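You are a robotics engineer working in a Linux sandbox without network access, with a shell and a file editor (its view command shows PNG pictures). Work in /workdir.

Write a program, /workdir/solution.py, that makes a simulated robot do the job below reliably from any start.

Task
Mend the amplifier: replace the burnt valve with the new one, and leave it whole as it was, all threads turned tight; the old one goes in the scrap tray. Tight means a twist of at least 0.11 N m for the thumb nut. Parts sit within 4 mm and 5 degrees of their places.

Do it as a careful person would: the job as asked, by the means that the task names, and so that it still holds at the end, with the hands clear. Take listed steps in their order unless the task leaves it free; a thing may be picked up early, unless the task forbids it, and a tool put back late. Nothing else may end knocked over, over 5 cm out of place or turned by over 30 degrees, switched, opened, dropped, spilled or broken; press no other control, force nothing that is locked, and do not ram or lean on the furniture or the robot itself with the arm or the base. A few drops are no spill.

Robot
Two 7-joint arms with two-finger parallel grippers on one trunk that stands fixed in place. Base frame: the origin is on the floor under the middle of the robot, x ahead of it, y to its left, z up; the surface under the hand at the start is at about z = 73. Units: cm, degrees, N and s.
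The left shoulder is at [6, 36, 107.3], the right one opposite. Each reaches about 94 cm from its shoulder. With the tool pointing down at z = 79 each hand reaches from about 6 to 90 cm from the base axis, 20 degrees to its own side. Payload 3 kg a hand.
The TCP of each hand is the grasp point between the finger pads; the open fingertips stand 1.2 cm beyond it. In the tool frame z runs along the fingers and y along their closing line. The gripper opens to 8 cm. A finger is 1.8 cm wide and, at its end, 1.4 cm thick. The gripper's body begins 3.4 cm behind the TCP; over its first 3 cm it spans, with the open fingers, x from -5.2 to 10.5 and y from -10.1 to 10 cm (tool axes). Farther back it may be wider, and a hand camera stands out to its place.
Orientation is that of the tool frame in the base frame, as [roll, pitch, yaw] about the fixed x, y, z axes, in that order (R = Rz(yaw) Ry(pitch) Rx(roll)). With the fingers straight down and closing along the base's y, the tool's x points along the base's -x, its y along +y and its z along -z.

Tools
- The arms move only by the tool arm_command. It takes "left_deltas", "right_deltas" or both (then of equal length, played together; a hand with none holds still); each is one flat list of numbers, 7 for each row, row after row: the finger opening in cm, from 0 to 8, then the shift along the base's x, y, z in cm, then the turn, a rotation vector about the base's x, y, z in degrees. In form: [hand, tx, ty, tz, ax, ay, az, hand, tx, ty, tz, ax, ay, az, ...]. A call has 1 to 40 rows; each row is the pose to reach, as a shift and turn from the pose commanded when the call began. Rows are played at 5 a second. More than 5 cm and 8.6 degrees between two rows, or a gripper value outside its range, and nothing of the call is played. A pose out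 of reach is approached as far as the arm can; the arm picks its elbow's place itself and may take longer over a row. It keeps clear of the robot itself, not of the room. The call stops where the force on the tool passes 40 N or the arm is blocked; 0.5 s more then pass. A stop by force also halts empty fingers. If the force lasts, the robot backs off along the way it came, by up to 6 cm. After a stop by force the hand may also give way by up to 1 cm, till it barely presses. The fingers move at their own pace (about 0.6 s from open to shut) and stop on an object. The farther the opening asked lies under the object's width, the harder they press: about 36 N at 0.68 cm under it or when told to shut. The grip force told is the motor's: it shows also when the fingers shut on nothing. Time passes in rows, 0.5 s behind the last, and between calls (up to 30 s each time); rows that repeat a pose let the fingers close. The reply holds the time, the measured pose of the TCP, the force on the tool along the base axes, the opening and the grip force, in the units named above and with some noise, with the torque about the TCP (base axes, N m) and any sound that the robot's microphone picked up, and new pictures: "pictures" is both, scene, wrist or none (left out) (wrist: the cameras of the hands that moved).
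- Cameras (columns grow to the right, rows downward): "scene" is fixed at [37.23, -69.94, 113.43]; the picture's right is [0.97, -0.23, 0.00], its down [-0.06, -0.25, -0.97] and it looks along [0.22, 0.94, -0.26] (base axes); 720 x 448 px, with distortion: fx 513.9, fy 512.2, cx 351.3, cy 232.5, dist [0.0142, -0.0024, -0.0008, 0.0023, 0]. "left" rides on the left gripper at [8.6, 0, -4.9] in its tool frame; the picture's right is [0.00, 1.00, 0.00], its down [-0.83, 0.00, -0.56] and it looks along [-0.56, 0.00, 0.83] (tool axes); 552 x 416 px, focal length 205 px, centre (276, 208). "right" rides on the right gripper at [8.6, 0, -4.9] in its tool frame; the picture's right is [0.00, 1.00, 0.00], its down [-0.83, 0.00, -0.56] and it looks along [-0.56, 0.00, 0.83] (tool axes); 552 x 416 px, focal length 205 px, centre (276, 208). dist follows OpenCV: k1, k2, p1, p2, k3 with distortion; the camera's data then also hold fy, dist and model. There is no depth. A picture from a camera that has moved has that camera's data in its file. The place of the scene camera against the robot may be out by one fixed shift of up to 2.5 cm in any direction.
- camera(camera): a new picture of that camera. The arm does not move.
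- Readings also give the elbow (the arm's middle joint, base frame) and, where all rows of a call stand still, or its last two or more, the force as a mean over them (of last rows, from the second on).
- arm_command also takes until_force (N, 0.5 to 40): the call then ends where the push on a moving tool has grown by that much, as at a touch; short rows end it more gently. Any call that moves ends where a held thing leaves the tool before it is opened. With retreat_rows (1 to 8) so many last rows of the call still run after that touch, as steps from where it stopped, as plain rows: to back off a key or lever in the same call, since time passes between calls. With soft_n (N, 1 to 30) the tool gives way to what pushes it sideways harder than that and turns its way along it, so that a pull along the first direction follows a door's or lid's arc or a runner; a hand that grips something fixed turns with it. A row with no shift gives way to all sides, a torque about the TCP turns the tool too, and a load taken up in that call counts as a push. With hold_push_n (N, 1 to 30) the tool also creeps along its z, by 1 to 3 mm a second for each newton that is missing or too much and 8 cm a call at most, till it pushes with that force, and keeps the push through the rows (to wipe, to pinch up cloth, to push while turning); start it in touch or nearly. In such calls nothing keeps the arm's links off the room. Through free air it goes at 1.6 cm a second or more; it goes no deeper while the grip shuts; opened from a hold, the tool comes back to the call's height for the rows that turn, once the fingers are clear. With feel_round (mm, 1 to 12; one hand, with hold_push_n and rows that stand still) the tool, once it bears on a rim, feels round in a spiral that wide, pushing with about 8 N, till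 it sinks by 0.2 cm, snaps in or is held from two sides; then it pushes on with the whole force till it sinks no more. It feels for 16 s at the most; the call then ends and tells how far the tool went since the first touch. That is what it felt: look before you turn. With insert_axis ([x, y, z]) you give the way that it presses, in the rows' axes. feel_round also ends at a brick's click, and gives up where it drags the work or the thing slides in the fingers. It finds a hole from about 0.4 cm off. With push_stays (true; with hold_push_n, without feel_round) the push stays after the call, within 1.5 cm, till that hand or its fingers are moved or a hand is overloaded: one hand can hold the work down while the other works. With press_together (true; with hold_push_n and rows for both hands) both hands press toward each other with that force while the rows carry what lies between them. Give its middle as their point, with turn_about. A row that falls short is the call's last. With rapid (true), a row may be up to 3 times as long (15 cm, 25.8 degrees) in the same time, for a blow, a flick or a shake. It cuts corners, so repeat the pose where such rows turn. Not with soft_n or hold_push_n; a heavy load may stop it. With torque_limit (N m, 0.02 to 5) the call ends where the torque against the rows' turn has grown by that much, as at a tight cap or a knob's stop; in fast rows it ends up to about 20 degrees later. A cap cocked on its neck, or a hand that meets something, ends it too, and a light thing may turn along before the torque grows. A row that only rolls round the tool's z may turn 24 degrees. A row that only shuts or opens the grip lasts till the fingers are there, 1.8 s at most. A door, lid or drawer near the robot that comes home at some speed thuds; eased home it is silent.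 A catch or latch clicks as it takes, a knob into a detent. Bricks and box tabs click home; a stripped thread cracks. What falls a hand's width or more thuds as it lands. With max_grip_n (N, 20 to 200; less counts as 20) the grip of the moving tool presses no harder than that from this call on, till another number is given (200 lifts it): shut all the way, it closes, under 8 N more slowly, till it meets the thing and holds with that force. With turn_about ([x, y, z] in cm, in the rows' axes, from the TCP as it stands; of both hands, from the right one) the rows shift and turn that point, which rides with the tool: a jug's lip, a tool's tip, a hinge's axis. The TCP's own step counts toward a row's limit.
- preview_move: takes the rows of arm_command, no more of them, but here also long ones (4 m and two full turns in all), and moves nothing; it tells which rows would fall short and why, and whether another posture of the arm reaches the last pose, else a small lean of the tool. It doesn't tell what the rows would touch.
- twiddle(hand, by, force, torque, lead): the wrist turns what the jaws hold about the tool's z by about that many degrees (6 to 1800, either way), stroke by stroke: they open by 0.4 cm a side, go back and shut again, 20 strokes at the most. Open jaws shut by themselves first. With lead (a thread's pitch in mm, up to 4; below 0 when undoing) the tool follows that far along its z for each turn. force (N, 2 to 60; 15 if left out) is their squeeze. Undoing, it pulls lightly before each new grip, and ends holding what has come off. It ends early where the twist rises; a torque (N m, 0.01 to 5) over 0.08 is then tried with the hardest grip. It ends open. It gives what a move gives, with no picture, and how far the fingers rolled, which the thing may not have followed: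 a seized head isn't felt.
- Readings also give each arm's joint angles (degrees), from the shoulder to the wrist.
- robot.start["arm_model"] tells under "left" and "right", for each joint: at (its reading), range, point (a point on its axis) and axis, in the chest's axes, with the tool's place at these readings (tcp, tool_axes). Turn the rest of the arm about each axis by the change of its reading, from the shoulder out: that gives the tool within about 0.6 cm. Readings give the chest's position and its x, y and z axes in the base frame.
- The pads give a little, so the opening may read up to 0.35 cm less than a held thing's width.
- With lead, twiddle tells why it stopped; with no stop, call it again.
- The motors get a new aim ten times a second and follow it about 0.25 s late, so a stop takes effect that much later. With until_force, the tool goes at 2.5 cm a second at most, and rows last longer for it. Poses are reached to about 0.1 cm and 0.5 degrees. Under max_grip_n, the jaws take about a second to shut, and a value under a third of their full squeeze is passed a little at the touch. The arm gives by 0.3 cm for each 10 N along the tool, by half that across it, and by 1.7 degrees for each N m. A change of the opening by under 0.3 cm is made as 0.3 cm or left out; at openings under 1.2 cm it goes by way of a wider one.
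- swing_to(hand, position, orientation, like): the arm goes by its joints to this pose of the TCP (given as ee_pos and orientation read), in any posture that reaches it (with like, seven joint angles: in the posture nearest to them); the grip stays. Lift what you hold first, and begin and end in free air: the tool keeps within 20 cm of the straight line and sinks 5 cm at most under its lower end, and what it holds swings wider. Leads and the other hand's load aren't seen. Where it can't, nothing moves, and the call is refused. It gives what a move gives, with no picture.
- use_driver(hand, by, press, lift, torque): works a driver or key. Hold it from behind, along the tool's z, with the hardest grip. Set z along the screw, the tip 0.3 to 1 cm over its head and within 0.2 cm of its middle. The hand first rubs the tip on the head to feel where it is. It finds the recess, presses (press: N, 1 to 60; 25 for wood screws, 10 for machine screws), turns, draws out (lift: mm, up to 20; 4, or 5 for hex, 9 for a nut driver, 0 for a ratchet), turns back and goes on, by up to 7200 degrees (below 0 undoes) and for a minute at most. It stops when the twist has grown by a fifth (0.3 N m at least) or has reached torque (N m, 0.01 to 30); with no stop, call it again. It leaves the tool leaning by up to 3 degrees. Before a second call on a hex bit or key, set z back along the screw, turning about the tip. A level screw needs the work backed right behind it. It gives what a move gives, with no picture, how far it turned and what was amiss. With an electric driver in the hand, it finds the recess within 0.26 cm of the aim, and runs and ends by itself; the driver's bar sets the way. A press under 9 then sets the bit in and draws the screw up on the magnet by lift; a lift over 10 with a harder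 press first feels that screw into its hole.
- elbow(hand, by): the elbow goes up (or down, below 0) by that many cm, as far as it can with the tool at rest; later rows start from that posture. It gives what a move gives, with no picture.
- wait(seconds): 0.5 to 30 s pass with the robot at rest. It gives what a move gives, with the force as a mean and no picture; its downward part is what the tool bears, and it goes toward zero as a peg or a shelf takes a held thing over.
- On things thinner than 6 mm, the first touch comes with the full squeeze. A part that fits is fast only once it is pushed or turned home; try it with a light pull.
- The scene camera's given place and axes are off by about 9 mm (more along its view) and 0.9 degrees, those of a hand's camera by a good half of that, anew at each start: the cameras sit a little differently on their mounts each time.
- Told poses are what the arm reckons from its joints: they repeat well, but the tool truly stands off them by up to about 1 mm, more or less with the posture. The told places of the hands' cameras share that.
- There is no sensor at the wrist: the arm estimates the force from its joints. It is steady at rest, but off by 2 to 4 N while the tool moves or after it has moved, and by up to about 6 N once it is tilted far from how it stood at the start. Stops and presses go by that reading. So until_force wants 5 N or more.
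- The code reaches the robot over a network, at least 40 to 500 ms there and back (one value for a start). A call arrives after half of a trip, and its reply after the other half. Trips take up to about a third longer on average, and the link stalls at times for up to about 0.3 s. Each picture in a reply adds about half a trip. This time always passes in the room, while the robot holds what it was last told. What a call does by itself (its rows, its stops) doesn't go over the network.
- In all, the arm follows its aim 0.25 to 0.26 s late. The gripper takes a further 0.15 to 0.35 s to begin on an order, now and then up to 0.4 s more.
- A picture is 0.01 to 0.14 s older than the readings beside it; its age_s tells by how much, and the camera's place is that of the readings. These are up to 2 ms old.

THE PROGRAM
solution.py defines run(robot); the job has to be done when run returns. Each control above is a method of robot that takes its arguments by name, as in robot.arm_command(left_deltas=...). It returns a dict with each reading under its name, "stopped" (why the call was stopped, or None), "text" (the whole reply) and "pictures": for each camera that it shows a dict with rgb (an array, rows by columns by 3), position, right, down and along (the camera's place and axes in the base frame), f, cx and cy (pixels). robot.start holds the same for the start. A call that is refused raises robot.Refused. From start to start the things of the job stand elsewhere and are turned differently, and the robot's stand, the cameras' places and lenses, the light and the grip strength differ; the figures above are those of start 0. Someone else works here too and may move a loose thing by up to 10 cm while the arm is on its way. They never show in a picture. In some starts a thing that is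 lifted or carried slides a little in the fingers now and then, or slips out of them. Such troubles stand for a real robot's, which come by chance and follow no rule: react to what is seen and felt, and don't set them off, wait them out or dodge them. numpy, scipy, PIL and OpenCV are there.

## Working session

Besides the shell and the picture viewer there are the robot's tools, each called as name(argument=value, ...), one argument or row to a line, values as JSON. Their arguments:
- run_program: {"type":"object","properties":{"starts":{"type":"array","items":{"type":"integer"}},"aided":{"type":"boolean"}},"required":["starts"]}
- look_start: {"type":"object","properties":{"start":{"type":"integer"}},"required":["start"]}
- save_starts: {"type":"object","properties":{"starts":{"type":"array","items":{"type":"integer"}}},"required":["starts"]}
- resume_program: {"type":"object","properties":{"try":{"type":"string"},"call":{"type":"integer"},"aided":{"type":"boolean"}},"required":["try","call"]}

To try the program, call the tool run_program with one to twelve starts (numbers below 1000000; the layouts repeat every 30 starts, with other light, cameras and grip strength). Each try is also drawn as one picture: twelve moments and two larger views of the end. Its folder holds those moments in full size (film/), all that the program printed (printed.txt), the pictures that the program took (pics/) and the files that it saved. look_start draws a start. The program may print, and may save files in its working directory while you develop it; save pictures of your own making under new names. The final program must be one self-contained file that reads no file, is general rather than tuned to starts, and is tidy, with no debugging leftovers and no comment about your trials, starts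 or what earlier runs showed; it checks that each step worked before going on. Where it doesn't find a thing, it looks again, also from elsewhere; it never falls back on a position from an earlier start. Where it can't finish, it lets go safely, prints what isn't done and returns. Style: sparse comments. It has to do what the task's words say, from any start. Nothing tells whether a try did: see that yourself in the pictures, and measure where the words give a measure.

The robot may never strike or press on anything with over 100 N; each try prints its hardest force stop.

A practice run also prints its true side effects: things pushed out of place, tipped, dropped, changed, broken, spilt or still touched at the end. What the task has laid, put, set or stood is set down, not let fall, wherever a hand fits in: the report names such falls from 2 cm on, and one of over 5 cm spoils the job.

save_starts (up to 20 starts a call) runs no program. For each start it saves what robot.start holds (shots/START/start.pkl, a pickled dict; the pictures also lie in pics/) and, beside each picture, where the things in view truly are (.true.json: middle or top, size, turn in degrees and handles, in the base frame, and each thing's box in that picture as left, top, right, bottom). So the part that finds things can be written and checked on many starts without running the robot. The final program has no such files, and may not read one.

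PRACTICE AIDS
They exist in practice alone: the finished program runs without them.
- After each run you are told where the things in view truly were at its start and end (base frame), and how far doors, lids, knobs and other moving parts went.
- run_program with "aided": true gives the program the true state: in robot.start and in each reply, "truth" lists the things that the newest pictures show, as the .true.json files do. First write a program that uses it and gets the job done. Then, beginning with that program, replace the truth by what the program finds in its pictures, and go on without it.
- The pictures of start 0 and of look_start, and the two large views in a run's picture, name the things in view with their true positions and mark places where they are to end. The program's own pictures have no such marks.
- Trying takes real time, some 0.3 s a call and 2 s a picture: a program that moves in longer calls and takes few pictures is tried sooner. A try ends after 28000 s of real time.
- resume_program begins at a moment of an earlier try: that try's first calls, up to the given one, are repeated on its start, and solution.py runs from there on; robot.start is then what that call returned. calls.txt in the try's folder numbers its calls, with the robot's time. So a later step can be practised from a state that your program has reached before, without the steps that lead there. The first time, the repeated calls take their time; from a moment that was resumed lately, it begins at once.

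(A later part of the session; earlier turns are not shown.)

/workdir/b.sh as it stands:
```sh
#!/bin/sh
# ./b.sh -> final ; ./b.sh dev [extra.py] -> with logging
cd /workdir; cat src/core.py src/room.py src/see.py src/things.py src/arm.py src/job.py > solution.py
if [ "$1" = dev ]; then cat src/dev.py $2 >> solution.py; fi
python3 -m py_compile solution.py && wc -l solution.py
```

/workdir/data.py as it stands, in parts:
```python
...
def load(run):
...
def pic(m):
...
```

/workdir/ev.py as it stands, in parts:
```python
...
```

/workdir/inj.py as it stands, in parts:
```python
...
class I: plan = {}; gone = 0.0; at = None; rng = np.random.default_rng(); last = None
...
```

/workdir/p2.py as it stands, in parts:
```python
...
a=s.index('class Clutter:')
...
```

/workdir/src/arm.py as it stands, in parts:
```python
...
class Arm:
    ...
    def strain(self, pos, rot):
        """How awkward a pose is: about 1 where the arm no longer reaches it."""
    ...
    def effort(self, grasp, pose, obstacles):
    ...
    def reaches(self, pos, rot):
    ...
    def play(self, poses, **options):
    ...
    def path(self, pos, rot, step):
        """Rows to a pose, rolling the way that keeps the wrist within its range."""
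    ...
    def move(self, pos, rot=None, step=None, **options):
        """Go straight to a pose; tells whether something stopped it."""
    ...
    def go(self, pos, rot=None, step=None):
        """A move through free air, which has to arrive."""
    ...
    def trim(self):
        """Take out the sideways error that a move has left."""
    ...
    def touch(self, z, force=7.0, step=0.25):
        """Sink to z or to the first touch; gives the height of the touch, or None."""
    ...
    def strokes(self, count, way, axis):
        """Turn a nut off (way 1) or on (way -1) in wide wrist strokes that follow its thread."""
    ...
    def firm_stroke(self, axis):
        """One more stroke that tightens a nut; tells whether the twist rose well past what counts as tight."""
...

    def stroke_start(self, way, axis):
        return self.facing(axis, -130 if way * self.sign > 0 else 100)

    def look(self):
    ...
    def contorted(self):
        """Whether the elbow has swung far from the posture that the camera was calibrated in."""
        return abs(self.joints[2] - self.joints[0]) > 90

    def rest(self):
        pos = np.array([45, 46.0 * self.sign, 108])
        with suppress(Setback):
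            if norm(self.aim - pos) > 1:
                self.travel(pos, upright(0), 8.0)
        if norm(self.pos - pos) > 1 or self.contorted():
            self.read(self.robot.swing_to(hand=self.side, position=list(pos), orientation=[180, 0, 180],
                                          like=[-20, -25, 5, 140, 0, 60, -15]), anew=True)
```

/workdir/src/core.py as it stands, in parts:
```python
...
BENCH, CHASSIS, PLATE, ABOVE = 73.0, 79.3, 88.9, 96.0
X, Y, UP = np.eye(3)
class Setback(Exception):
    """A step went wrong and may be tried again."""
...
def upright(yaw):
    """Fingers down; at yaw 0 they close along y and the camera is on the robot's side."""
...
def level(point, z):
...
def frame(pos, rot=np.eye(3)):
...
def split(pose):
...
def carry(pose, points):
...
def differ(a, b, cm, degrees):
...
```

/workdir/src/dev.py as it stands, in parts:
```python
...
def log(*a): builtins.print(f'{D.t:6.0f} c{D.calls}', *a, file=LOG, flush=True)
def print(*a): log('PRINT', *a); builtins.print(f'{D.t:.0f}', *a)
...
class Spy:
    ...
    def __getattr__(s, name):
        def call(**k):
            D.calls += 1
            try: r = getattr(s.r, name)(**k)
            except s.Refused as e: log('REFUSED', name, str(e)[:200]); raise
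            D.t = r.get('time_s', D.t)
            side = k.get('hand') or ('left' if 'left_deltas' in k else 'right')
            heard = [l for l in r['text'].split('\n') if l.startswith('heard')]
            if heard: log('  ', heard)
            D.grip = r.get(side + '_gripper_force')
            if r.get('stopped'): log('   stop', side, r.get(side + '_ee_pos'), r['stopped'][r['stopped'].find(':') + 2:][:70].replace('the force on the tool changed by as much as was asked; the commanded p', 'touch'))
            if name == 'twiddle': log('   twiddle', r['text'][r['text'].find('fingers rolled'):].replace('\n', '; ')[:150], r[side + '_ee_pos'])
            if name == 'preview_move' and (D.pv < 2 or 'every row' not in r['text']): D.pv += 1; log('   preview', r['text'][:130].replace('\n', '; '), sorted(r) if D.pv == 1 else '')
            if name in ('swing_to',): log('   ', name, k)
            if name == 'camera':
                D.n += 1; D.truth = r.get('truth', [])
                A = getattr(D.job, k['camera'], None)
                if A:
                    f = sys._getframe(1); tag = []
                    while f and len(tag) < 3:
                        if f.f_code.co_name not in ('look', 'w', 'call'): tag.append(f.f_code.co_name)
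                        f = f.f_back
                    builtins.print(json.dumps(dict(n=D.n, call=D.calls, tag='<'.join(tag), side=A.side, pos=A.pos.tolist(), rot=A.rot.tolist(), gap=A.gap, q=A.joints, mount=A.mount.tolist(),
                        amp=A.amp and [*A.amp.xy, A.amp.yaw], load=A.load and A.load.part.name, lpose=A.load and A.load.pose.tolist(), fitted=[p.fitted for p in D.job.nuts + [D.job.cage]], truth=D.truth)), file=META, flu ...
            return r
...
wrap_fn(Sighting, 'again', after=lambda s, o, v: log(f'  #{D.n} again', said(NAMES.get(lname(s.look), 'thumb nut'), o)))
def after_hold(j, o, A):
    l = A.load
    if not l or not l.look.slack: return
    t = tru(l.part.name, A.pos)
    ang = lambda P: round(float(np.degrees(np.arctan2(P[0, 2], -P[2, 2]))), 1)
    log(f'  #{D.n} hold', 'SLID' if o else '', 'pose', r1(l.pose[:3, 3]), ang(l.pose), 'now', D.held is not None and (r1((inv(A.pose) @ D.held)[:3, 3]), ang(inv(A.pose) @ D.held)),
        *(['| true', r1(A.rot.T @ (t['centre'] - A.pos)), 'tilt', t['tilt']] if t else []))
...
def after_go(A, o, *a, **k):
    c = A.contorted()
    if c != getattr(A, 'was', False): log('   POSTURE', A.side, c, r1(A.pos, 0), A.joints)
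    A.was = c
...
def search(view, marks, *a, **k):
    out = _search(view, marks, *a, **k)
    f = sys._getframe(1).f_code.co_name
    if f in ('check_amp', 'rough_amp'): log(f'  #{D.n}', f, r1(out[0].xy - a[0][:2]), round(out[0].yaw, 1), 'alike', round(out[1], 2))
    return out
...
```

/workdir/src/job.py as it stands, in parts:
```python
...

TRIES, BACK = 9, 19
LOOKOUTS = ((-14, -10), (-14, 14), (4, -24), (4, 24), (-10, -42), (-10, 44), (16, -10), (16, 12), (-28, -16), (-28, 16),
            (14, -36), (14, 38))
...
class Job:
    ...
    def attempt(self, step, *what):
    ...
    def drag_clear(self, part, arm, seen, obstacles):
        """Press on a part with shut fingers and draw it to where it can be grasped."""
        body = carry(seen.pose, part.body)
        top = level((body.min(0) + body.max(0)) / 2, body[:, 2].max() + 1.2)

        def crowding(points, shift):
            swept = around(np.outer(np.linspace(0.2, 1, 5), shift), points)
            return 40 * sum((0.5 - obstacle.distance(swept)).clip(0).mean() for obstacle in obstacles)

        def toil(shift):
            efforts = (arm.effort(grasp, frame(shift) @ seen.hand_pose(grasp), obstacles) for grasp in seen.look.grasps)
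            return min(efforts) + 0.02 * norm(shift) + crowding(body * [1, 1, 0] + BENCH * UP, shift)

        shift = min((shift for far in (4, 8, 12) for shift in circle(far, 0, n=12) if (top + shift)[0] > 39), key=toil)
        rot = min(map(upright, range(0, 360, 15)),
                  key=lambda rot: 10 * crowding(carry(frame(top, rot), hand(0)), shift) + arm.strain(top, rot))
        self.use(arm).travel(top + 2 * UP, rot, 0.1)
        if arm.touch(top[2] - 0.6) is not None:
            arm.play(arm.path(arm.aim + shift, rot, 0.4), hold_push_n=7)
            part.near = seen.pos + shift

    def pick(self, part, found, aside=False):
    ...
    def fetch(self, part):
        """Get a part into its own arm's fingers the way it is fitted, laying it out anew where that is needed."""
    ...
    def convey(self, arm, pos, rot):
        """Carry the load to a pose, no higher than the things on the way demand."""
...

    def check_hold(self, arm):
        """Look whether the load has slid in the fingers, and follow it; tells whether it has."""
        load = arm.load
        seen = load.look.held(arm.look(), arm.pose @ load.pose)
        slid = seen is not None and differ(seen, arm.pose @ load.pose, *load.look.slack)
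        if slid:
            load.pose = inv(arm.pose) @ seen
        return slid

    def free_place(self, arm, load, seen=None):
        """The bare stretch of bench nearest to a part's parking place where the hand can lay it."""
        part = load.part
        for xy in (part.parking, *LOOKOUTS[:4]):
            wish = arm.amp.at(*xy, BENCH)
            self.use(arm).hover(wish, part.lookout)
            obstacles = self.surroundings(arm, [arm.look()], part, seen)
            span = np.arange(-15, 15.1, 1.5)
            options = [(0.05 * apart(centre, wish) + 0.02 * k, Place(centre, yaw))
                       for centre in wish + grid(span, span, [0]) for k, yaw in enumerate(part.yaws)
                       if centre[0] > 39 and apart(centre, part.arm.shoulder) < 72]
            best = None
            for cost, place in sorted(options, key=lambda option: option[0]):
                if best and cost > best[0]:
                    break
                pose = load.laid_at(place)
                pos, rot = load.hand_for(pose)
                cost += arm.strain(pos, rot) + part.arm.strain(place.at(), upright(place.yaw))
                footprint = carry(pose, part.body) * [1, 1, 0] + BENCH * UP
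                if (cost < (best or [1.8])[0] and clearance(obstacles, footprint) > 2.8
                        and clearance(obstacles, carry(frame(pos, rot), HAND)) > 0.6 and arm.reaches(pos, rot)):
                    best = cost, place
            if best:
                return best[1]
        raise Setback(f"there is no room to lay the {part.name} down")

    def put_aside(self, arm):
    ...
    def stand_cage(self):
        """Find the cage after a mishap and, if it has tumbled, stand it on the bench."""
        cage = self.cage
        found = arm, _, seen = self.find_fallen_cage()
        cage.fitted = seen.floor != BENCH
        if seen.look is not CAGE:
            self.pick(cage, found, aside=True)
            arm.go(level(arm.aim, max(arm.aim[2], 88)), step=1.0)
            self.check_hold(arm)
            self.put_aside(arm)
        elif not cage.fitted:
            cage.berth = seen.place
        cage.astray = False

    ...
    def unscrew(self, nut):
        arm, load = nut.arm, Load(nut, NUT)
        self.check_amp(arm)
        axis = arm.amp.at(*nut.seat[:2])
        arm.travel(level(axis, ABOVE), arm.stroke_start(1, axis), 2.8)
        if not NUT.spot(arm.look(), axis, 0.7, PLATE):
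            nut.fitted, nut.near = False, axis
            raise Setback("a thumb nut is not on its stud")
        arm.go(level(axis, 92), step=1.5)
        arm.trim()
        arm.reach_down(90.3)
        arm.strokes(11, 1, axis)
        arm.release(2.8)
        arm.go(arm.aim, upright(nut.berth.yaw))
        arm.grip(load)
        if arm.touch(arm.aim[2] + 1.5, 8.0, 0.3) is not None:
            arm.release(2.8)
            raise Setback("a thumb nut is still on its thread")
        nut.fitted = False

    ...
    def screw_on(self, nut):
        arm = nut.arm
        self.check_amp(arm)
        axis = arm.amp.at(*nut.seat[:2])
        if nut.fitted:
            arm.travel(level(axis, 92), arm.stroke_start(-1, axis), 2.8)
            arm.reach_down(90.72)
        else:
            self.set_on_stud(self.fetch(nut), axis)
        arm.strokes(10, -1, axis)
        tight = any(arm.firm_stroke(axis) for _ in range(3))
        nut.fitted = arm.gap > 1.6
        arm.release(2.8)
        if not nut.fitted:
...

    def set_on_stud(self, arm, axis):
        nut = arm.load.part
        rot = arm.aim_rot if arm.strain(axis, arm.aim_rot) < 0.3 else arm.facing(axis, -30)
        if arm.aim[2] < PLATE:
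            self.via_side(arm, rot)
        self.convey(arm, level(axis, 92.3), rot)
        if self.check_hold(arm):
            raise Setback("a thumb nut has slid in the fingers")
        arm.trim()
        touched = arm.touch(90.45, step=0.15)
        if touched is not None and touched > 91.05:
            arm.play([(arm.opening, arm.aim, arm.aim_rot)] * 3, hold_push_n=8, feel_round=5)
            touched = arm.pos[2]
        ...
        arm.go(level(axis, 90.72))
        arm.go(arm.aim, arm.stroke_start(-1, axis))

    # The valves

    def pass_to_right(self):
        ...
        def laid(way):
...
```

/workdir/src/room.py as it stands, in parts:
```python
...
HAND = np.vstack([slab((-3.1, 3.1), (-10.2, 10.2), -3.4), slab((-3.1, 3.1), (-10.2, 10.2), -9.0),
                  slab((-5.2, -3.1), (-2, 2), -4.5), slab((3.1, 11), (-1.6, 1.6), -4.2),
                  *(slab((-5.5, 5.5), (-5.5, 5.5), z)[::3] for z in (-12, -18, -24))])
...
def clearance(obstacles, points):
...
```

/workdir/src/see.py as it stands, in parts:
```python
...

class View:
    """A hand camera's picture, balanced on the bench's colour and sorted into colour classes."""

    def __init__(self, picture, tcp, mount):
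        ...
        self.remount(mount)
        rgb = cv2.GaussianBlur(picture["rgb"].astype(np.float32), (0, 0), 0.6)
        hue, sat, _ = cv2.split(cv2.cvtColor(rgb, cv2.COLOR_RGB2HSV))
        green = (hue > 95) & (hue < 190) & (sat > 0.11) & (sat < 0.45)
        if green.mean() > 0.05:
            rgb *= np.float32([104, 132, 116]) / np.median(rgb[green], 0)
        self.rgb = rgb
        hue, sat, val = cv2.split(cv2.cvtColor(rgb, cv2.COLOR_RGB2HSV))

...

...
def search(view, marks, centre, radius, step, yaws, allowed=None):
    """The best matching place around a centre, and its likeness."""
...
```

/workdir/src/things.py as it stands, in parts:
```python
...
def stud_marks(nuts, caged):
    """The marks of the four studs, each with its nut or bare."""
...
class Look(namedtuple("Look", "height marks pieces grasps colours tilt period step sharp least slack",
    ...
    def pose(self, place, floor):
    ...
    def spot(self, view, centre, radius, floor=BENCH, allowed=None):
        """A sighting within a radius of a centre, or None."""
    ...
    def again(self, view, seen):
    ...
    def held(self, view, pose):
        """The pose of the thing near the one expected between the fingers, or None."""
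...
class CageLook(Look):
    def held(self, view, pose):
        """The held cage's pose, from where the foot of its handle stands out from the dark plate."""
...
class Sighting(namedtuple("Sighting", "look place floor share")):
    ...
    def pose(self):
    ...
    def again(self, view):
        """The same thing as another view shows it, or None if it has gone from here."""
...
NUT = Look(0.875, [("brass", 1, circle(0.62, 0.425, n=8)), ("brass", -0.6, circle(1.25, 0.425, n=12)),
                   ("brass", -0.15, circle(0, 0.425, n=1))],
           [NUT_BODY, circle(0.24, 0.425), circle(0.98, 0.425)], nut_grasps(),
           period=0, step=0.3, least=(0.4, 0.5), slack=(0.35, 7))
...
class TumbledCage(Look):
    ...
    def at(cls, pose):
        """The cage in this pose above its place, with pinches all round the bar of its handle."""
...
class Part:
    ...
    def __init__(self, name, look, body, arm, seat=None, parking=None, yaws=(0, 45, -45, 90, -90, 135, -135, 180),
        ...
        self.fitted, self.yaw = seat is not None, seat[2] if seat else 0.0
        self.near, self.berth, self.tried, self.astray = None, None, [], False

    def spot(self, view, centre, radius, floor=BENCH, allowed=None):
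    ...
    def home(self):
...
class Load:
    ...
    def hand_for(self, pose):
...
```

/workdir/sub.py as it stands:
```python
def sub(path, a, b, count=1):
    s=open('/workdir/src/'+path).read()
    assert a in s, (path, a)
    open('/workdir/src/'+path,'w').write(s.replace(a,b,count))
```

```bash
cd /workdir && awk '$1>1345 && $1<1560' runs/045_start53/log.txt | cut -c1-200; grep -h "firm\|NUTS" runs/045_start*/log.txt | cut -c14-120 | sort | uniq -c | sort -k3,3 -k5,5n | head -70
```

```text
  1349 c576    no touch [60.74, -9.73, 91.4]
  1350 c577    POSTURE right True [61.0, -10.0, 96.0] [-31.3, 34.2, 63.6, 111.0, -36.3, 58.1, -95.4]
  1350 c577 STEP 15 thumb nut
  1360 c579     swing_to {'hand': 'right', 'position': [np.float64(45.0), np.float64(-46.0), np.float64(108.0)], 'orientation': [180, 0, 180], 'like': [-20, -25, 5, 140, 0, 60, -15]}
  1364 c580    POSTURE right False [64.0, -1.0, 97.0] [7.6, 30.4, 28.1, 95.1, -15.9, 58.7, 40.6]
  1364 c581   #99 check_amp [-0.06, -0.1] 0.4 alike 0.78
  1366 c583   #100 find right ANY_NUT [63.74, -15.77, 73.8] yaw 0.0 share 1.00 | err [-0.36, -0.07] z 73.6 yaw -174.0 tilt 180
  1372 c585    POSTURE right True [64.0, -16.0, 98.0] [-44.0, 49.2, 64.3, 99.6, 3.2, 69.1, -106.2]
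  1380 c589    POSTURE right False [64.0, -16.0, 98.0] [-34.0, 17.5, 52.4, 125.7, 8.2, 25.8, -51.8]
  1382 c591   #102 inspect 1 ? [64.04, -15.72, 73.42] yaw 0.0 share 0.51 | err [-0.06, -0.02] z 73.6 yaw -174.0 tilt 180
  1388 c596   #103 berth [52.6, -23.4] 90.0
  1392 c597    POSTURE right True [64.0, -17.0, 96.0] [-37.0, 25.7, 53.4, 117.9, 6.0, 40.6, -82.1]
  1394 c598    POSTURE right False [64.0, -17.0, 81.0] [-26.3, 42.3, 40.7, 117.4, -3.1, 25.3, -81.8]
  1394 c599   #104 again ? [64.04, -15.72, 73.42] yaw 0.0 share 0.51 | err [-0.06, -0.02] z 73.6 yaw -174.0 tilt 180
  1396 c601   #105 again ? [64.04, -15.72, 73.42] yaw 0.0 share 0.51 | err [-0.06, -0.02] z 73.6 yaw -174.0 tilt 180
  1400 c603   grip right thumb nut 1.86 37.8 [64.02, -15.48, 74.58] ([0.0, 0.2, 1.6], 'z', [0.0, 0.42, -0.91], 'turn', 73)
  1409 c606    POSTURE right True [51.0, -23.0, 84.0] [-43.7, 21.7, 55.9, 148.1, -146.2, 36.8, -35.2]
  1410 c607    POSTURE right False [51.0, -23.0, 79.0] [-39.6, 33.8, 49.6, 146.5, -151.6, 45.9, -36.9]
  1414 c608    stop right [51.38, -23.39, 74.46] touch
  1420 c611    POSTURE right True [48.0, -23.0, 96.0] [-38.9, -16.6, 55.6, 147.9, -151.2, 5.0, -8.1]
  1424 c612    resid right [-3.95, 0.01, -0.23] [13.7, -17.5, -74.0] [58.0, -23.0, 97.0] q [-120.9, -18.0, 131.0, 115.6, -163.7, -32.9, -103.4]
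  1425 c613    resid right [-3.89, -0.04, -0.08] [13.6, -18.0, -72.1] [58.0, -23.0, 97.0] q [-120.9, -17.6, 131.1, 115.7, -164.2, -32.6, -104.9]
  1425 c613 PRINT Setback: the right hand did not get where it was sent
  1432 c617    resid right [8.61, 22.35, -11.09] [13.7, -17.9, -71.6] [45.0, -46.0, 108.0] q [-121.3, -17.3, 131.3, 116.0, -164.1, -32.4, -105.8]
  1433 c618    resid right [8.47, 22.2, -11.07] [13.7, -17.8, -70.7] [45.0, -46.0, 108.0] q [-121.7, -16.8, 131.5, 116.4, -164.2, -32.3, -107.1]
  1438 c619     swing_to {'hand': 'right', 'position': [np.float64(45.0), np.float64(-46.0), np.float64(108.0)], 'orientation': [180, 0, 180], 'like': [-20, -25, 5, 140, 0, 60, -15]}
  1442 c620    POSTURE right False [64.0, -1.0, 97.0] [7.9, 30.4, 27.9, 94.9, -16.4, 58.8, 41.2]
  1442 c621   #106 check_amp [-0.06, -0.08] 0.4 alike 0.77
  1444 c623   #107 find right ANY_NUT [49.57, -23.21, 73.8] yaw 0.0 share 1.00 | err [-0.53, -0.01] z 73.8 yaw -99.0 tilt 53
  1457 c630   #109 inspect 2 ? [49.87, -23.11, 74.0] yaw 145.0 share 0.84 | err [-0.23, 0.09] z 73.8 yaw -99.0 tilt 53
  1462 c635   #110 berth [52.6, -23.4] 0.0
  1467 c638   #111 again ? [49.87, -23.11, 74.0] yaw 145.0 share 0.84 | err [-0.23, 0.09] z 73.8 yaw -99.0 tilt 53
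  1469 c640   #112 again none
  1469 c640 PRINT Setback: the thumb nut is no longer where it was seen
  1481 c646   #113 check_amp [-0.02, -0.13] 0.4 alike 0.78
  1484 c648   #114 find right ANY_NUT [49.54, -23.11, 73.8] yaw 0.0 share 1.00 | err [-0.56, 0.09] z 73.8 yaw -99.0 tilt 53
  1496 c655   #116 inspect 2 ? [49.89, -23.11, 74.0] yaw 142.0 share 0.83 | err [-0.21, 0.09] z 73.8 yaw -99.0 tilt 53
  1501 c661   #117 berth [54.1, -29.4] 45.0
  1509 c664   #118 again ? [49.89, -23.11, 74.0] yaw 142.0 share 0.83 | err [-0.21, 0.09] z 73.8 yaw -99.0 tilt 53
  1511 c666   #119 again ? [49.89, -23.11, 74.0] yaw 142.0 share 0.83 | err [-0.21, 0.09] z 73.8 yaw -99.0 tilt 53
  1516 c668   grip right thumb nut 1.92 38.0 [49.81, -23.06, 74.54] ([0.1, 0.0, 1.6], 'z', [0.45, -0.36, -0.82], 'turn', 53)
  1528 c673    stop right [53.72, -29.67, 74.43] touch
  1534 c676    POSTURE right True [53.0, -31.0, 96.0] [-101.5, 28.9, 100.7, 148.7, -33.9, 28.1, -18.9]
  1536 c678   #120 find right ANY_NUT [53.94, -29.4, 73.8] yaw 0.0 share 1.00 | err [-0.16, -0.0] z 73.6 yaw 174.0 tilt 0
  1546 c684    POSTURE right False [54.0, -29.0, 82.0] [-41.6, 25.0, 44.7, 138.0, -37.0, 29.0, -10.7]
  1546 c685   #122 inspect 0 NUT [54.09, -29.3, 73.88] yaw 0.0 share 0.80 | err [-0.01, 0.1] z 73.6 yaw 174.0 tilt 0
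  1550 c687    POSTURE right True [54.0, -29.0, 96.0] [-64.3, -4.9, 72.0, 138.4, 7.3, 43.5, -42.3]
  1552 c689    POSTURE right False [54.0, -29.0, 81.0] [-41.2, 27.3, 44.1, 137.0, -40.5, 28.9, -8.3]
  1552 c690   #123 again NUT [54.07, -29.35, 73.88] yaw 0.0 share 0.91 | err [-0.03, 0.05] z 73.6 yaw 174.0 tilt 0
  1554 c692   #124 again NUT [54.09, -29.33, 73.88] yaw 0.0 share 0.97 | err [-0.01, 0.07] z 73.6 yaw 174.0 tilt 0
      1  firm False after 224 gap 1.12 grip 0.4
      1  firm False after 224 gap 1.12 grip 1.4
      1  firm False after 224 gap 1.15 grip 0.1
      1  firm False after 224 gap 1.91 grip 29.9
      1  firm False after 224 gap 1.91 grip 33.4
      1  firm True after 3 gap 1.84 grip 32.8
      1  firm True after 3 gap 1.84 grip 33.5
      1  firm True after 3 gap 1.86 grip 27.7
      1   firm True after 5 gap 1.86 grip 25.8
      1  firm True after 5 gap 1.84 grip 34.5
      1  firm True after 5 gap 1.91 grip 32.2
      1  firm True after 6 gap 1.86 grip 23.7
      1  firm True after 7 gap 1.84 grip 34.0
      1  firm True after 7 gap 1.85 grip 29.5
      1  firm True after 9 gap 1.84 grip 32.5
      1  firm True after 9 gap 1.87 grip 29.3
      1   firm True after 10 gap 1.91 grip 26.7
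      1  firm True after 10 gap 1.85 grip 28.0
      1  firm True after 10 gap 1.86 grip 23.7
      1  firm True after 11 gap 1.85 grip 28.0
      1  firm True after 11 gap 1.86 grip 29.8
      1  firm True after 12 gap 1.84 grip 32.5
      1  firm True after 12 gap 1.86 grip 26.1
      1  firm True after 13 gap 1.84 grip 33.1
      1  firm True after 14 gap 1.85 grip 31.6
      1   firm True after 15 gap 1.84 grip 30.5
      1  firm True after 15 gap 1.84 grip 28.9
      1  firm True after 17 gap 1.84 grip 28.6
      1  firm True after 17 gap 1.84 grip 32.8
      1  firm True after 17 gap 1.85 grip 32.0
      1  firm True after 17 gap 1.86 grip 28.4
      1  firm True after 19 gap 1.87 grip 30.8
      1  firm True after 24 gap 1.84 grip 29.8
      1  firm True after 24 gap 1.86 grip 23.5
      1  firm True after 25 gap 1.85 grip 26.7
      1  firm True after 25 gap 1.86 grip 28.9
      1   firm True after 26 gap 1.86 grip 24.9
      1  firm True after 27 gap 1.85 grip 30.0
      1  firm True after 30 gap 1.84 grip 30.2
      1   firm True after 33 gap 1.87 grip 28.4
      1  firm True after 33 gap 1.86 grip 29.2
      1  firm True after 36 gap 1.86 grip 27.9
      1  firm True after 41 gap 1.89 grip 31.1
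      1  firm True after 52 gap 1.87 grip 24.5
      1  firm True after 73 gap 1.85 grip 27.0
      1  firm True after 98 gap 1.86 grip 24.4
      1  firm True after 125 gap 1.87 grip 25.2
      1  firm True after 128 gap 1.89 grip 25.2
      1  firm True after 224 gap 1.91 grip 25.8
      1  NUTS [(-104.0, 89.5), (-105.0, 89.5), (-95.0, 89.5), (-102.0, 89.5)]
      1  NUTS [(-105.0, 89.5), (-112.0, 89.5), (-115.0, 89.5), (-102.0, 89.5)]
      1   NUTS [(-106.0, 89.5), (-113.0, 89.5), (-173.0, 89.5), (-121.0, 89.5)]
      1  NUTS [(-106.0, 89.5), (-103.0, 89.5), (-106.0, 89.5), (-109.0, 89.5)]
      1  NUTS [(-106.0, 89.5), (-107.0, 89.5), (-110.0, 89.5), (-120.0, 89.5)]
      1  NUTS [(-106.0, 89.5), (11.0, 89.5), (-108.0, 89.5), (152.0, 89.5)]
      1  NUTS [(-109.0, 89.5), (-98.0, 89.5), (-98.0, 89.5), (-109.0, 89.5)]
      1   NUTS [(-111.0, 89.5), (-50.0, 89.5), (-113.0, 89.5), (-128.0, 89.5)]
      1  NUTS [(-111.0, 89.5), (-110.0, 89.5), (-99.0, 89.5), (-103.0, 89.5)]
      1  NUTS [(-117.0, 89.5), (-110.0, 89.5), (-105.0, 89.5), (79.0, 89.5)]
      1  NUTS [(-120.0, 89.5), (-116.0, 89.5), (-119.0, 89.5), (-119.0, 89.5)]
      1  NUTS [(-90.0, 89.5), (-90.0, 89.5), (-90.0, 89.5), (-87.0, 73.6)]
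```

```bash
cd /workdir && cp -r src v/src_045 && python3 - <<'E'
from sub import sub
sub('see.py','''class View:
    """A hand camera's picture, balanced on the bench's colour and sorted into colour classes."""
''','''def balanced(rgb):
    """The picture with the camera's colour cast taken out, judged by the green of the bench."""
    for least, most, spread in ((0.09, 0.35, 0.35), (0.1, 0.45, 0.25)):
        red, green, blue = cv2.split(np.log(rgb + 1))
        tint = green - (red + blue) / 2
        bench = (tint > least) & (tint < most) & (np.abs(red - blue + 0.11) < spread)
        if bench.mean() > 0.05:
            rgb = rgb * np.float32([104, 132, 116]) / np.median(rgb[bench], 0)
    return rgb


class View:
    """A hand camera's picture, sorted into colour classes."""
''')
sub('see.py','''        rgb = cv2.GaussianBlur(picture["rgb"].astype(np.float32), (0, 0), 0.6)
        hue, sat, _ = cv2.split(cv2.cvtColor(rgb, cv2.COLOR_RGB2HSV))
        green = (hue > 95) & (hue < 190) & (sat > 0.11) & (sat < 0.45)
        if green.mean() > 0.05:
            rgb *= np.float32([104, 132, 116]) / np.median(rgb[green], 0)
        self.rgb = rgb
''','''        self.rgb = rgb = balanced(cv2.GaussianBlur(picture["rgb"].astype(np.float32), (0, 0), 0.6))
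''')
E
cat > t42.py <<'E'
from ev import *
import pickle,glob
rows=[];R=[]
for d in sorted(glob.glob('shots/*'),key=lambda d:int(d[6:])):
    S=pickle.load(open(d+'/start.pkl','rb'))
    for c in ('left','right'):
        P=S['pictures'][c]; rgb=cv2.GaussianBlur(P['rgb'].astype(np.float32),(0,0),0.6)
        L=np.log(rgb+1); a,b=(L[...,0]-L[...,1])[:200].ravel(),(L[...,2]-L[...,1])[:200].ravel()
        H,_,_=np.histogram2d(a,b,[np.arange(-.7,0.01,.01),np.arange(-.6,.3,.01)]); H=cv2.GaussianBlur(H,(0,0),1.5)
        i,j=np.unravel_index(H.argmax(),H.shape); a0,b0=-.695+i*.01,-.595+j*.01
        m=np.hypot(a-a0,b-b0)<.05
        hue,sat,_=cv2.split(cv2.cvtColor(rgb,cv2.COLOR_RGB2HSV)); green=(hue>95)&(hue<190)&(sat>.11)&(sat<.45)
        old=np.float32([104,132,116])/np.median(rgb[green],0)
        B=balanced(rgb); new=B[100,100]/rgb[100,100]
        V=View(P,np.zeros(3),np.zeros(6))
        rows.append((int(d[6:]),c)); R.append([-(a0+b0)/2,a0-b0,*np.log(new/old),*np.median(B[:200].reshape(-1,3)[m],0),V.classes['bench'][:200].ravel()[m].mean()])
R=np.array(R); np.set_printoptions(precision=3,suppress=True,linewidth=150)
for k,n in enumerate('tint rb dr dg db r g b bench'.split()):
    o=np.argsort(R[:,k]); print(n,np.percentile(R[:,k],(0,2,10,50,90,98,100)),[rows[i] for i in o[:3]],[rows[i] for i in o[-3:]])
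ims=[]
for s,c in ((90,'right'),(47,'right'),(101,'right'),(58,'right'),(73,'right'),(83,'left')):
    P=pickle.load(open(f'shots/{s}/start.pkl','rb'))['pictures'][c]; V=View(P,np.zeros(3),np.zeros(6))
    cl=np.dstack([V.classes['blue'],V.classes['bench'],V.classes['brass']])*255
    ims.append(np.vstack([P['rgb'][:300,:,::-1],V.rgb.clip(0,255)[:300,:,::-1],cl[:300]]).astype(np.uint8))
cv2.imwrite('v/a.png',cv2.resize(np.vstack([np.hstack(ims[:3]),np.hstack(ims[3:])]),None,fx=.7,fy=.7,interpolation=cv2.INTER_AREA))
E
python3 t42.py
```

```text
tint [0.135 0.145 0.155 0.18  0.205 0.21  0.235] [(74, 'right'), (56, 'right'), (29, 'right')] [(10, 'right'), (64, 'left'), (85, 'left')]
rb [-0.35  -0.256 -0.191 -0.1    0.01   0.05   0.18 ] [(101, 'right'), (59, 'left'), (101, 'left')] [(64, 'right'), (47, 'right'), (90, 'right')]
dr [-1.454 -0.015 -0.005 -0.     0.002  0.004  0.009] [(90, 'right'), (47, 'right'), (0, 'right')] [(72, 'right'), (63, 'right'), (64, 'right')]
dg [-1.219 -0.016 -0.005 -0.     0.002  0.006  0.012] [(90, 'right'), (47, 'right'), (0, 'right')] [(63, 'right'), (14, 'right'), (64, 'right')]
db [-1.31  -0.018 -0.006 -0.     0.003  0.007  0.013] [(90, 'right'), (47, 'right'), (0, 'right')] [(63, 'right'), (14, 'right'), (64, 'right')]
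r [105.047 105.821 106.705 109.05  118.494 124.618 125.702] [(57, 'right'), (130, 'left'), (83, 'left')] [(77, 'right'), (18, 'right'), (95, 'right')]
g [133.342 134.103 134.913 138.019 148.291 153.37  155.931] [(130, 'left'), (57, 'right'), (83, 'left')] [(114, 'right'), (26, 'right'), (18, 'right')]
b [117.511 118.157 119.1   121.919 132.586 138.369 139.15 ] [(130, 'left'), (57, 'right'), (83, 'left')] [(77, 'right'), (114, 'right'), (18, 'right')]
bench [0.995 0.996 0.997 0.999 1.    1.    1.   ] [(0, 'right'), (58, 'right'), (96, 'right')] [(83, 'left'), (1, 'left'), (126, 'left')]
```

View /workdir/v/a.png

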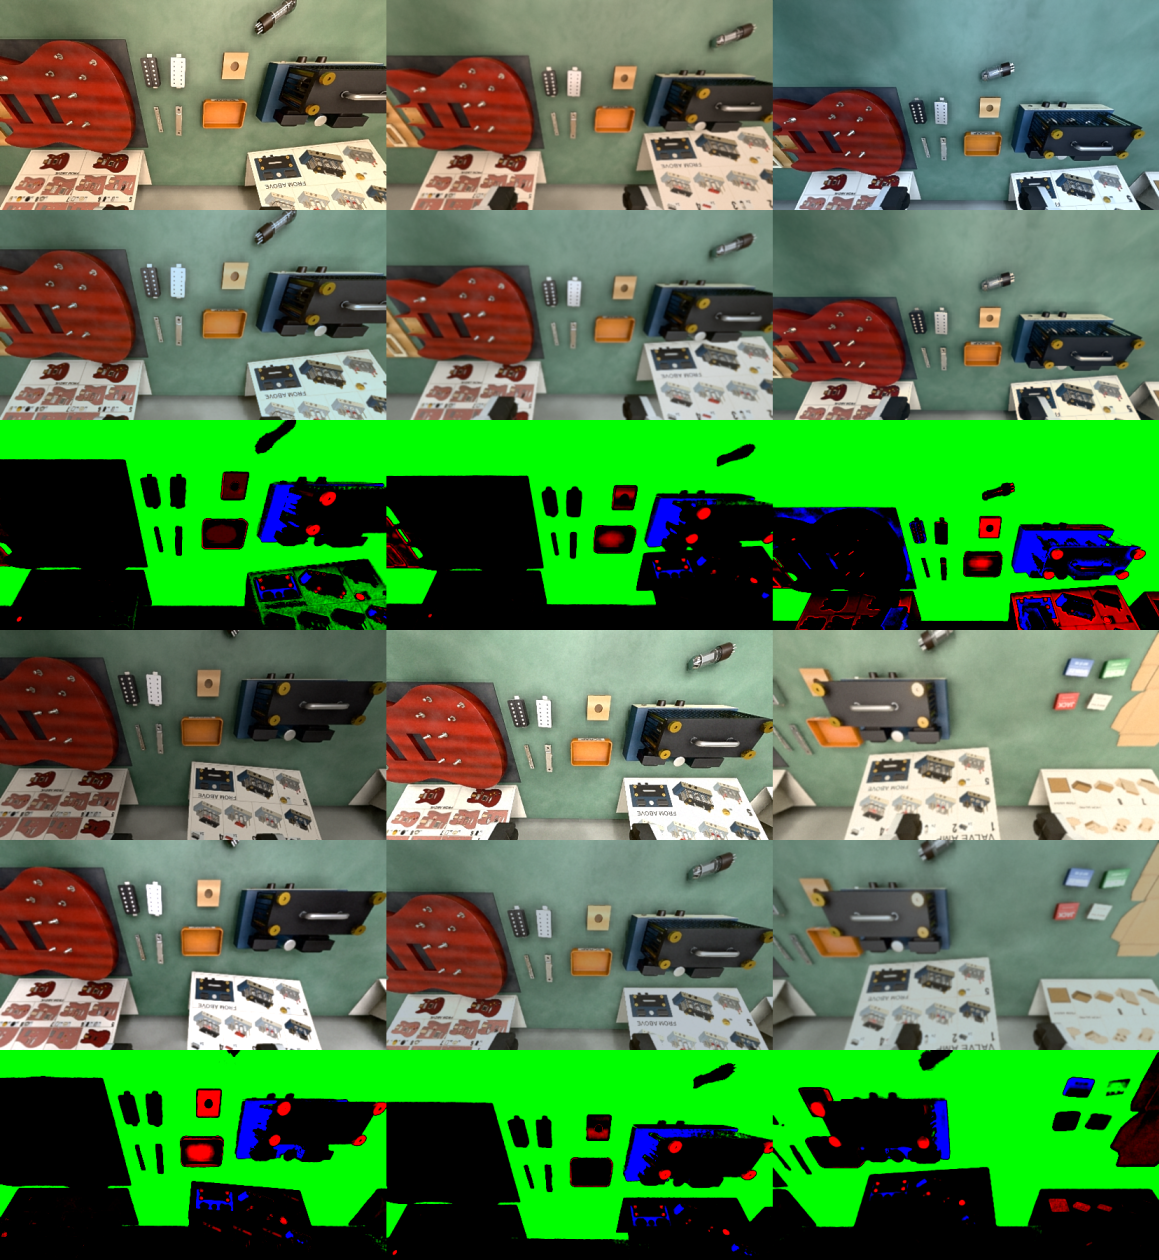

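```bash
cd /workdir && python3 - <<'E'
from sub import sub
sub('see.py','((0.09, 0.35, 0.35), (0.1, 0.45, 0.25))','((0.09, 0.35, 0.42), (0.1, 0.45, 0.25))')
sub('job.py','TRIES, BACK = 9, 19','TRIES, BACK = 12, 19')
sub('job.py','if not NUT.spot(arm.look(), axis, 0.7, PLATE):','if not nut.spot(arm.look(), axis, 0.5, PLATE):')
# check_hold takes the view
sub('job.py','''    def check_hold(self, arm):
        """Look whether the load has slid in the fingers, and follow it; tells whether it has."""
        load = arm.load
        seen = load.look.held(arm.look(), arm.pose @ load.pose)''','''    def check_hold(self, arm, view):
        """See whether the load has slid in the fingers, and follow it; tells whether it has."""
        load = arm.load
        seen = load.look.held(view, arm.pose @ load.pose)''')
sub('job.py','''            self.check_hold(arm)
            self.put_aside(arm)''','''            self.check_hold(arm, arm.look())
            self.put_aside(arm)''')
sub('job.py','''        self.check_hold(arm)
        pos, rot = arm.load.hand_for(home.pose)''','''        self.check_hold(arm, arm.look())
        pos, rot = arm.load.hand_for(home.pose)''')
sub('job.py','''            self.set_on_stud(self.fetch(nut), axis)
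        arm.strokes(10, -1, axis)
        tight = any(arm.firm_stroke(axis) for _ in range(3))
''','''            axis = self.set_on_stud(self.fetch(nut), axis)
        arm.strokes(9, -1, axis)
        tight = arm.tighten(axis)
''')
sub('job.py','''    def set_on_stud(self, arm, axis):
        nut = arm.load.part
''','''    def set_on_stud(self, arm, axis):
        """Set the held nut on its stud; gives the stud's place as seen from close by."""
        nut = arm.load.part
''')
sub('job.py','''        self.convey(arm, level(axis, 92.3), rot)
        if self.check_hold(arm):
            raise Setback("a thumb nut has slid in the fingers")
        arm.trim()
''','''        self.convey(arm, level(axis, 92.9), rot)
        view = arm.look()
        if self.check_hold(arm, view):
            raise Setback("a thumb nut has slid in the fingers")
        place, alike = search(view, stud_marks([nut], True), arm.amp.at(), 0.5, 0.1, [arm.amp.yaw])
        if alike > 2:
            axis = place.at(*nut.seat[:2])
        arm.go(level(axis, 92))
        arm.trim()
''')
sub('job.py','hold_push_n=8, feel_round=5)','hold_push_n=8, feel_round=3)')
sub('job.py','''        arm.go(arm.aim, arm.stroke_start(-1, axis))

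    # The valves''','''        arm.go(arm.aim, arm.stroke_start(-1, axis))
        return axis

    # The valves''')
sub('arm.py','''    def stroke_start(self''','''    def tighten(self, axis):
        """Firm strokes till two in a row have met the stop; tells whether they have."""
        stops = 0
        for _ in range(6):
            stops = stops + 1 if self.firm_stroke(axis) else 0
            if stops == 2 or self.gap < 1.6:
                break
        return stops == 2

    def stroke_start(self''')
sub('arm.py','''        """Whether the elbow has swung far from the posture that the camera was calibrated in."""
        return abs(self.joints[2] - self.joints[0]) > 90''','''        """Whether elbow or wrist have swung far from the posture that the camera was calibrated in."""
        return abs(self.joints[2] - self.joints[0]) > 90 or abs(self.joints[4]) > 110''')
sub('arm.py','''        if norm(self.pos - pos) > 1 or self.contorted():
''','''        with suppress(Setback):
            if self.pos[2] < 105:
                self.go(level(self.pos, 108), self.rot)
        if norm(self.pos - pos) > 1 or self.contorted():
''')
sub('job.py','''        if arm.touch(top[2] - 0.6) is not None:
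            arm.play(arm.path(arm.aim + shift, rot, 0.4), hold_push_n=7)
''','''        if arm.touch(top[2] - 0.6) is not None:
            arm.go(arm.aim - 0.15 * UP)
            arm.move(arm.aim + shift, step=0.4, until_force=20)
''')
sub('job.py','''        part = load.part
        for xy in (part.parking, *LOOKOUTS[:4]):''','''        part = load.part
        tipping = [grasp for grasp in load.look.grasps if load.grasp.cost and not (grasp.cost or grasp.handy)]
        for xy in (part.parking, *LOOKOUTS[:4]):''')
sub('job.py','''                cost += arm.strain(pos, rot) + part.arm.strain(place.at(), upright(place.yaw))
                footprint = carry(pose, part.body) * [1, 1, 0] + BENCH * UP
                if (cost < (best or [1.8])[0] and clearance(obstacles, footprint) > 2.8
                        and clearance(obstacles, carry(frame(pos, rot), HAND)) > 0.6 and arm.reaches(pos, rot)):
                    best = cost, place
            if best:
                return best[1]
''','''                cost += arm.strain(pos, rot) + 0.2 * sum(not differ(place.pose(), old, 3, 30) for old in part.laid)
                if cost > least or clearance(obstacles, carry(pose, part.body) * [1, 1, 0] + BENCH * UP) < 2.8:
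                    continue
                cost += min((part.arm.effort(grasp, place.pose(BENCH) @ grasp.pose, obstacles) + 0.7
                             for grasp in tipping), default=part.arm.strain(place.at(), upright(place.yaw)))
                if cost < least and clearance(obstacles, carry(frame(pos, rot), HAND)) > 0.6 and arm.reaches(pos, rot):
                    least, best = cost, place
            if best:
                part.laid.append(best.pose())
                return best
''')
sub('job.py','''            best = None
            for cost, place in sorted(options, key=lambda option: option[0]):
                if best and cost > best[0]:
                    break
''','''            least, best = 1.8, None
            for cost, place in sorted(options, key=lambda option: option[0]):
                if cost > least:
                    break
''')
sub('job.py','"""The bare stretch of bench nearest to a part\'s parking place where the hand can lay it."""','"""The bare stretch of bench nearest to a part\'s parking place where it can be laid and taken again."""')
sub('things.py','self.near, self.berth, self.tried, self.astray = None, None, [], False','self.near, self.berth, self.tried, self.laid, self.astray = None, None, [], [], False')
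sub('dev.py','def after_hold(j, o, A):','def after_hold(j, o, A, v):')
sub('dev.py',"if f in ('check_amp', 'rough_amp'):","if f in ('check_amp', 'rough_amp', 'set_on_stud'):")
sub('dev.py',"if name in ('swing_to',): log('   ', name, k)","if name in ('swing_to',): log('   swing', k['hand'])")
sub('dev.py',"    if c != getattr(A, 'was', False): log(","    if c != getattr(A, 'was', False) and c: log(")
E
cat > e17.py <<'E'
def experiment(robot):
    job = Job(robot)
    job.attempt(job.calibrate, job.left); job.attempt(job.calibrate, job.right)
    for nut in (job.nuts[3], job.nuts[0]):
        I.plan['thumb nut'] = [(lambda A: True, (6, 45))]
        job.attempt(job.take_off, nut)
        I.plan['thumb nut'] = [(lambda A: A.load.grasp.handy, (12, 40))] * 2
        job.attempt(job.screw_on, nut)
    job.attempt(job.finish)
E
cat inj.py e17.py > v/x.py; ./b.sh dev v/x.py; awk 'length>120' src/{core,room,see,things,arm,job}.py
```

```text
1829 solution.py
```

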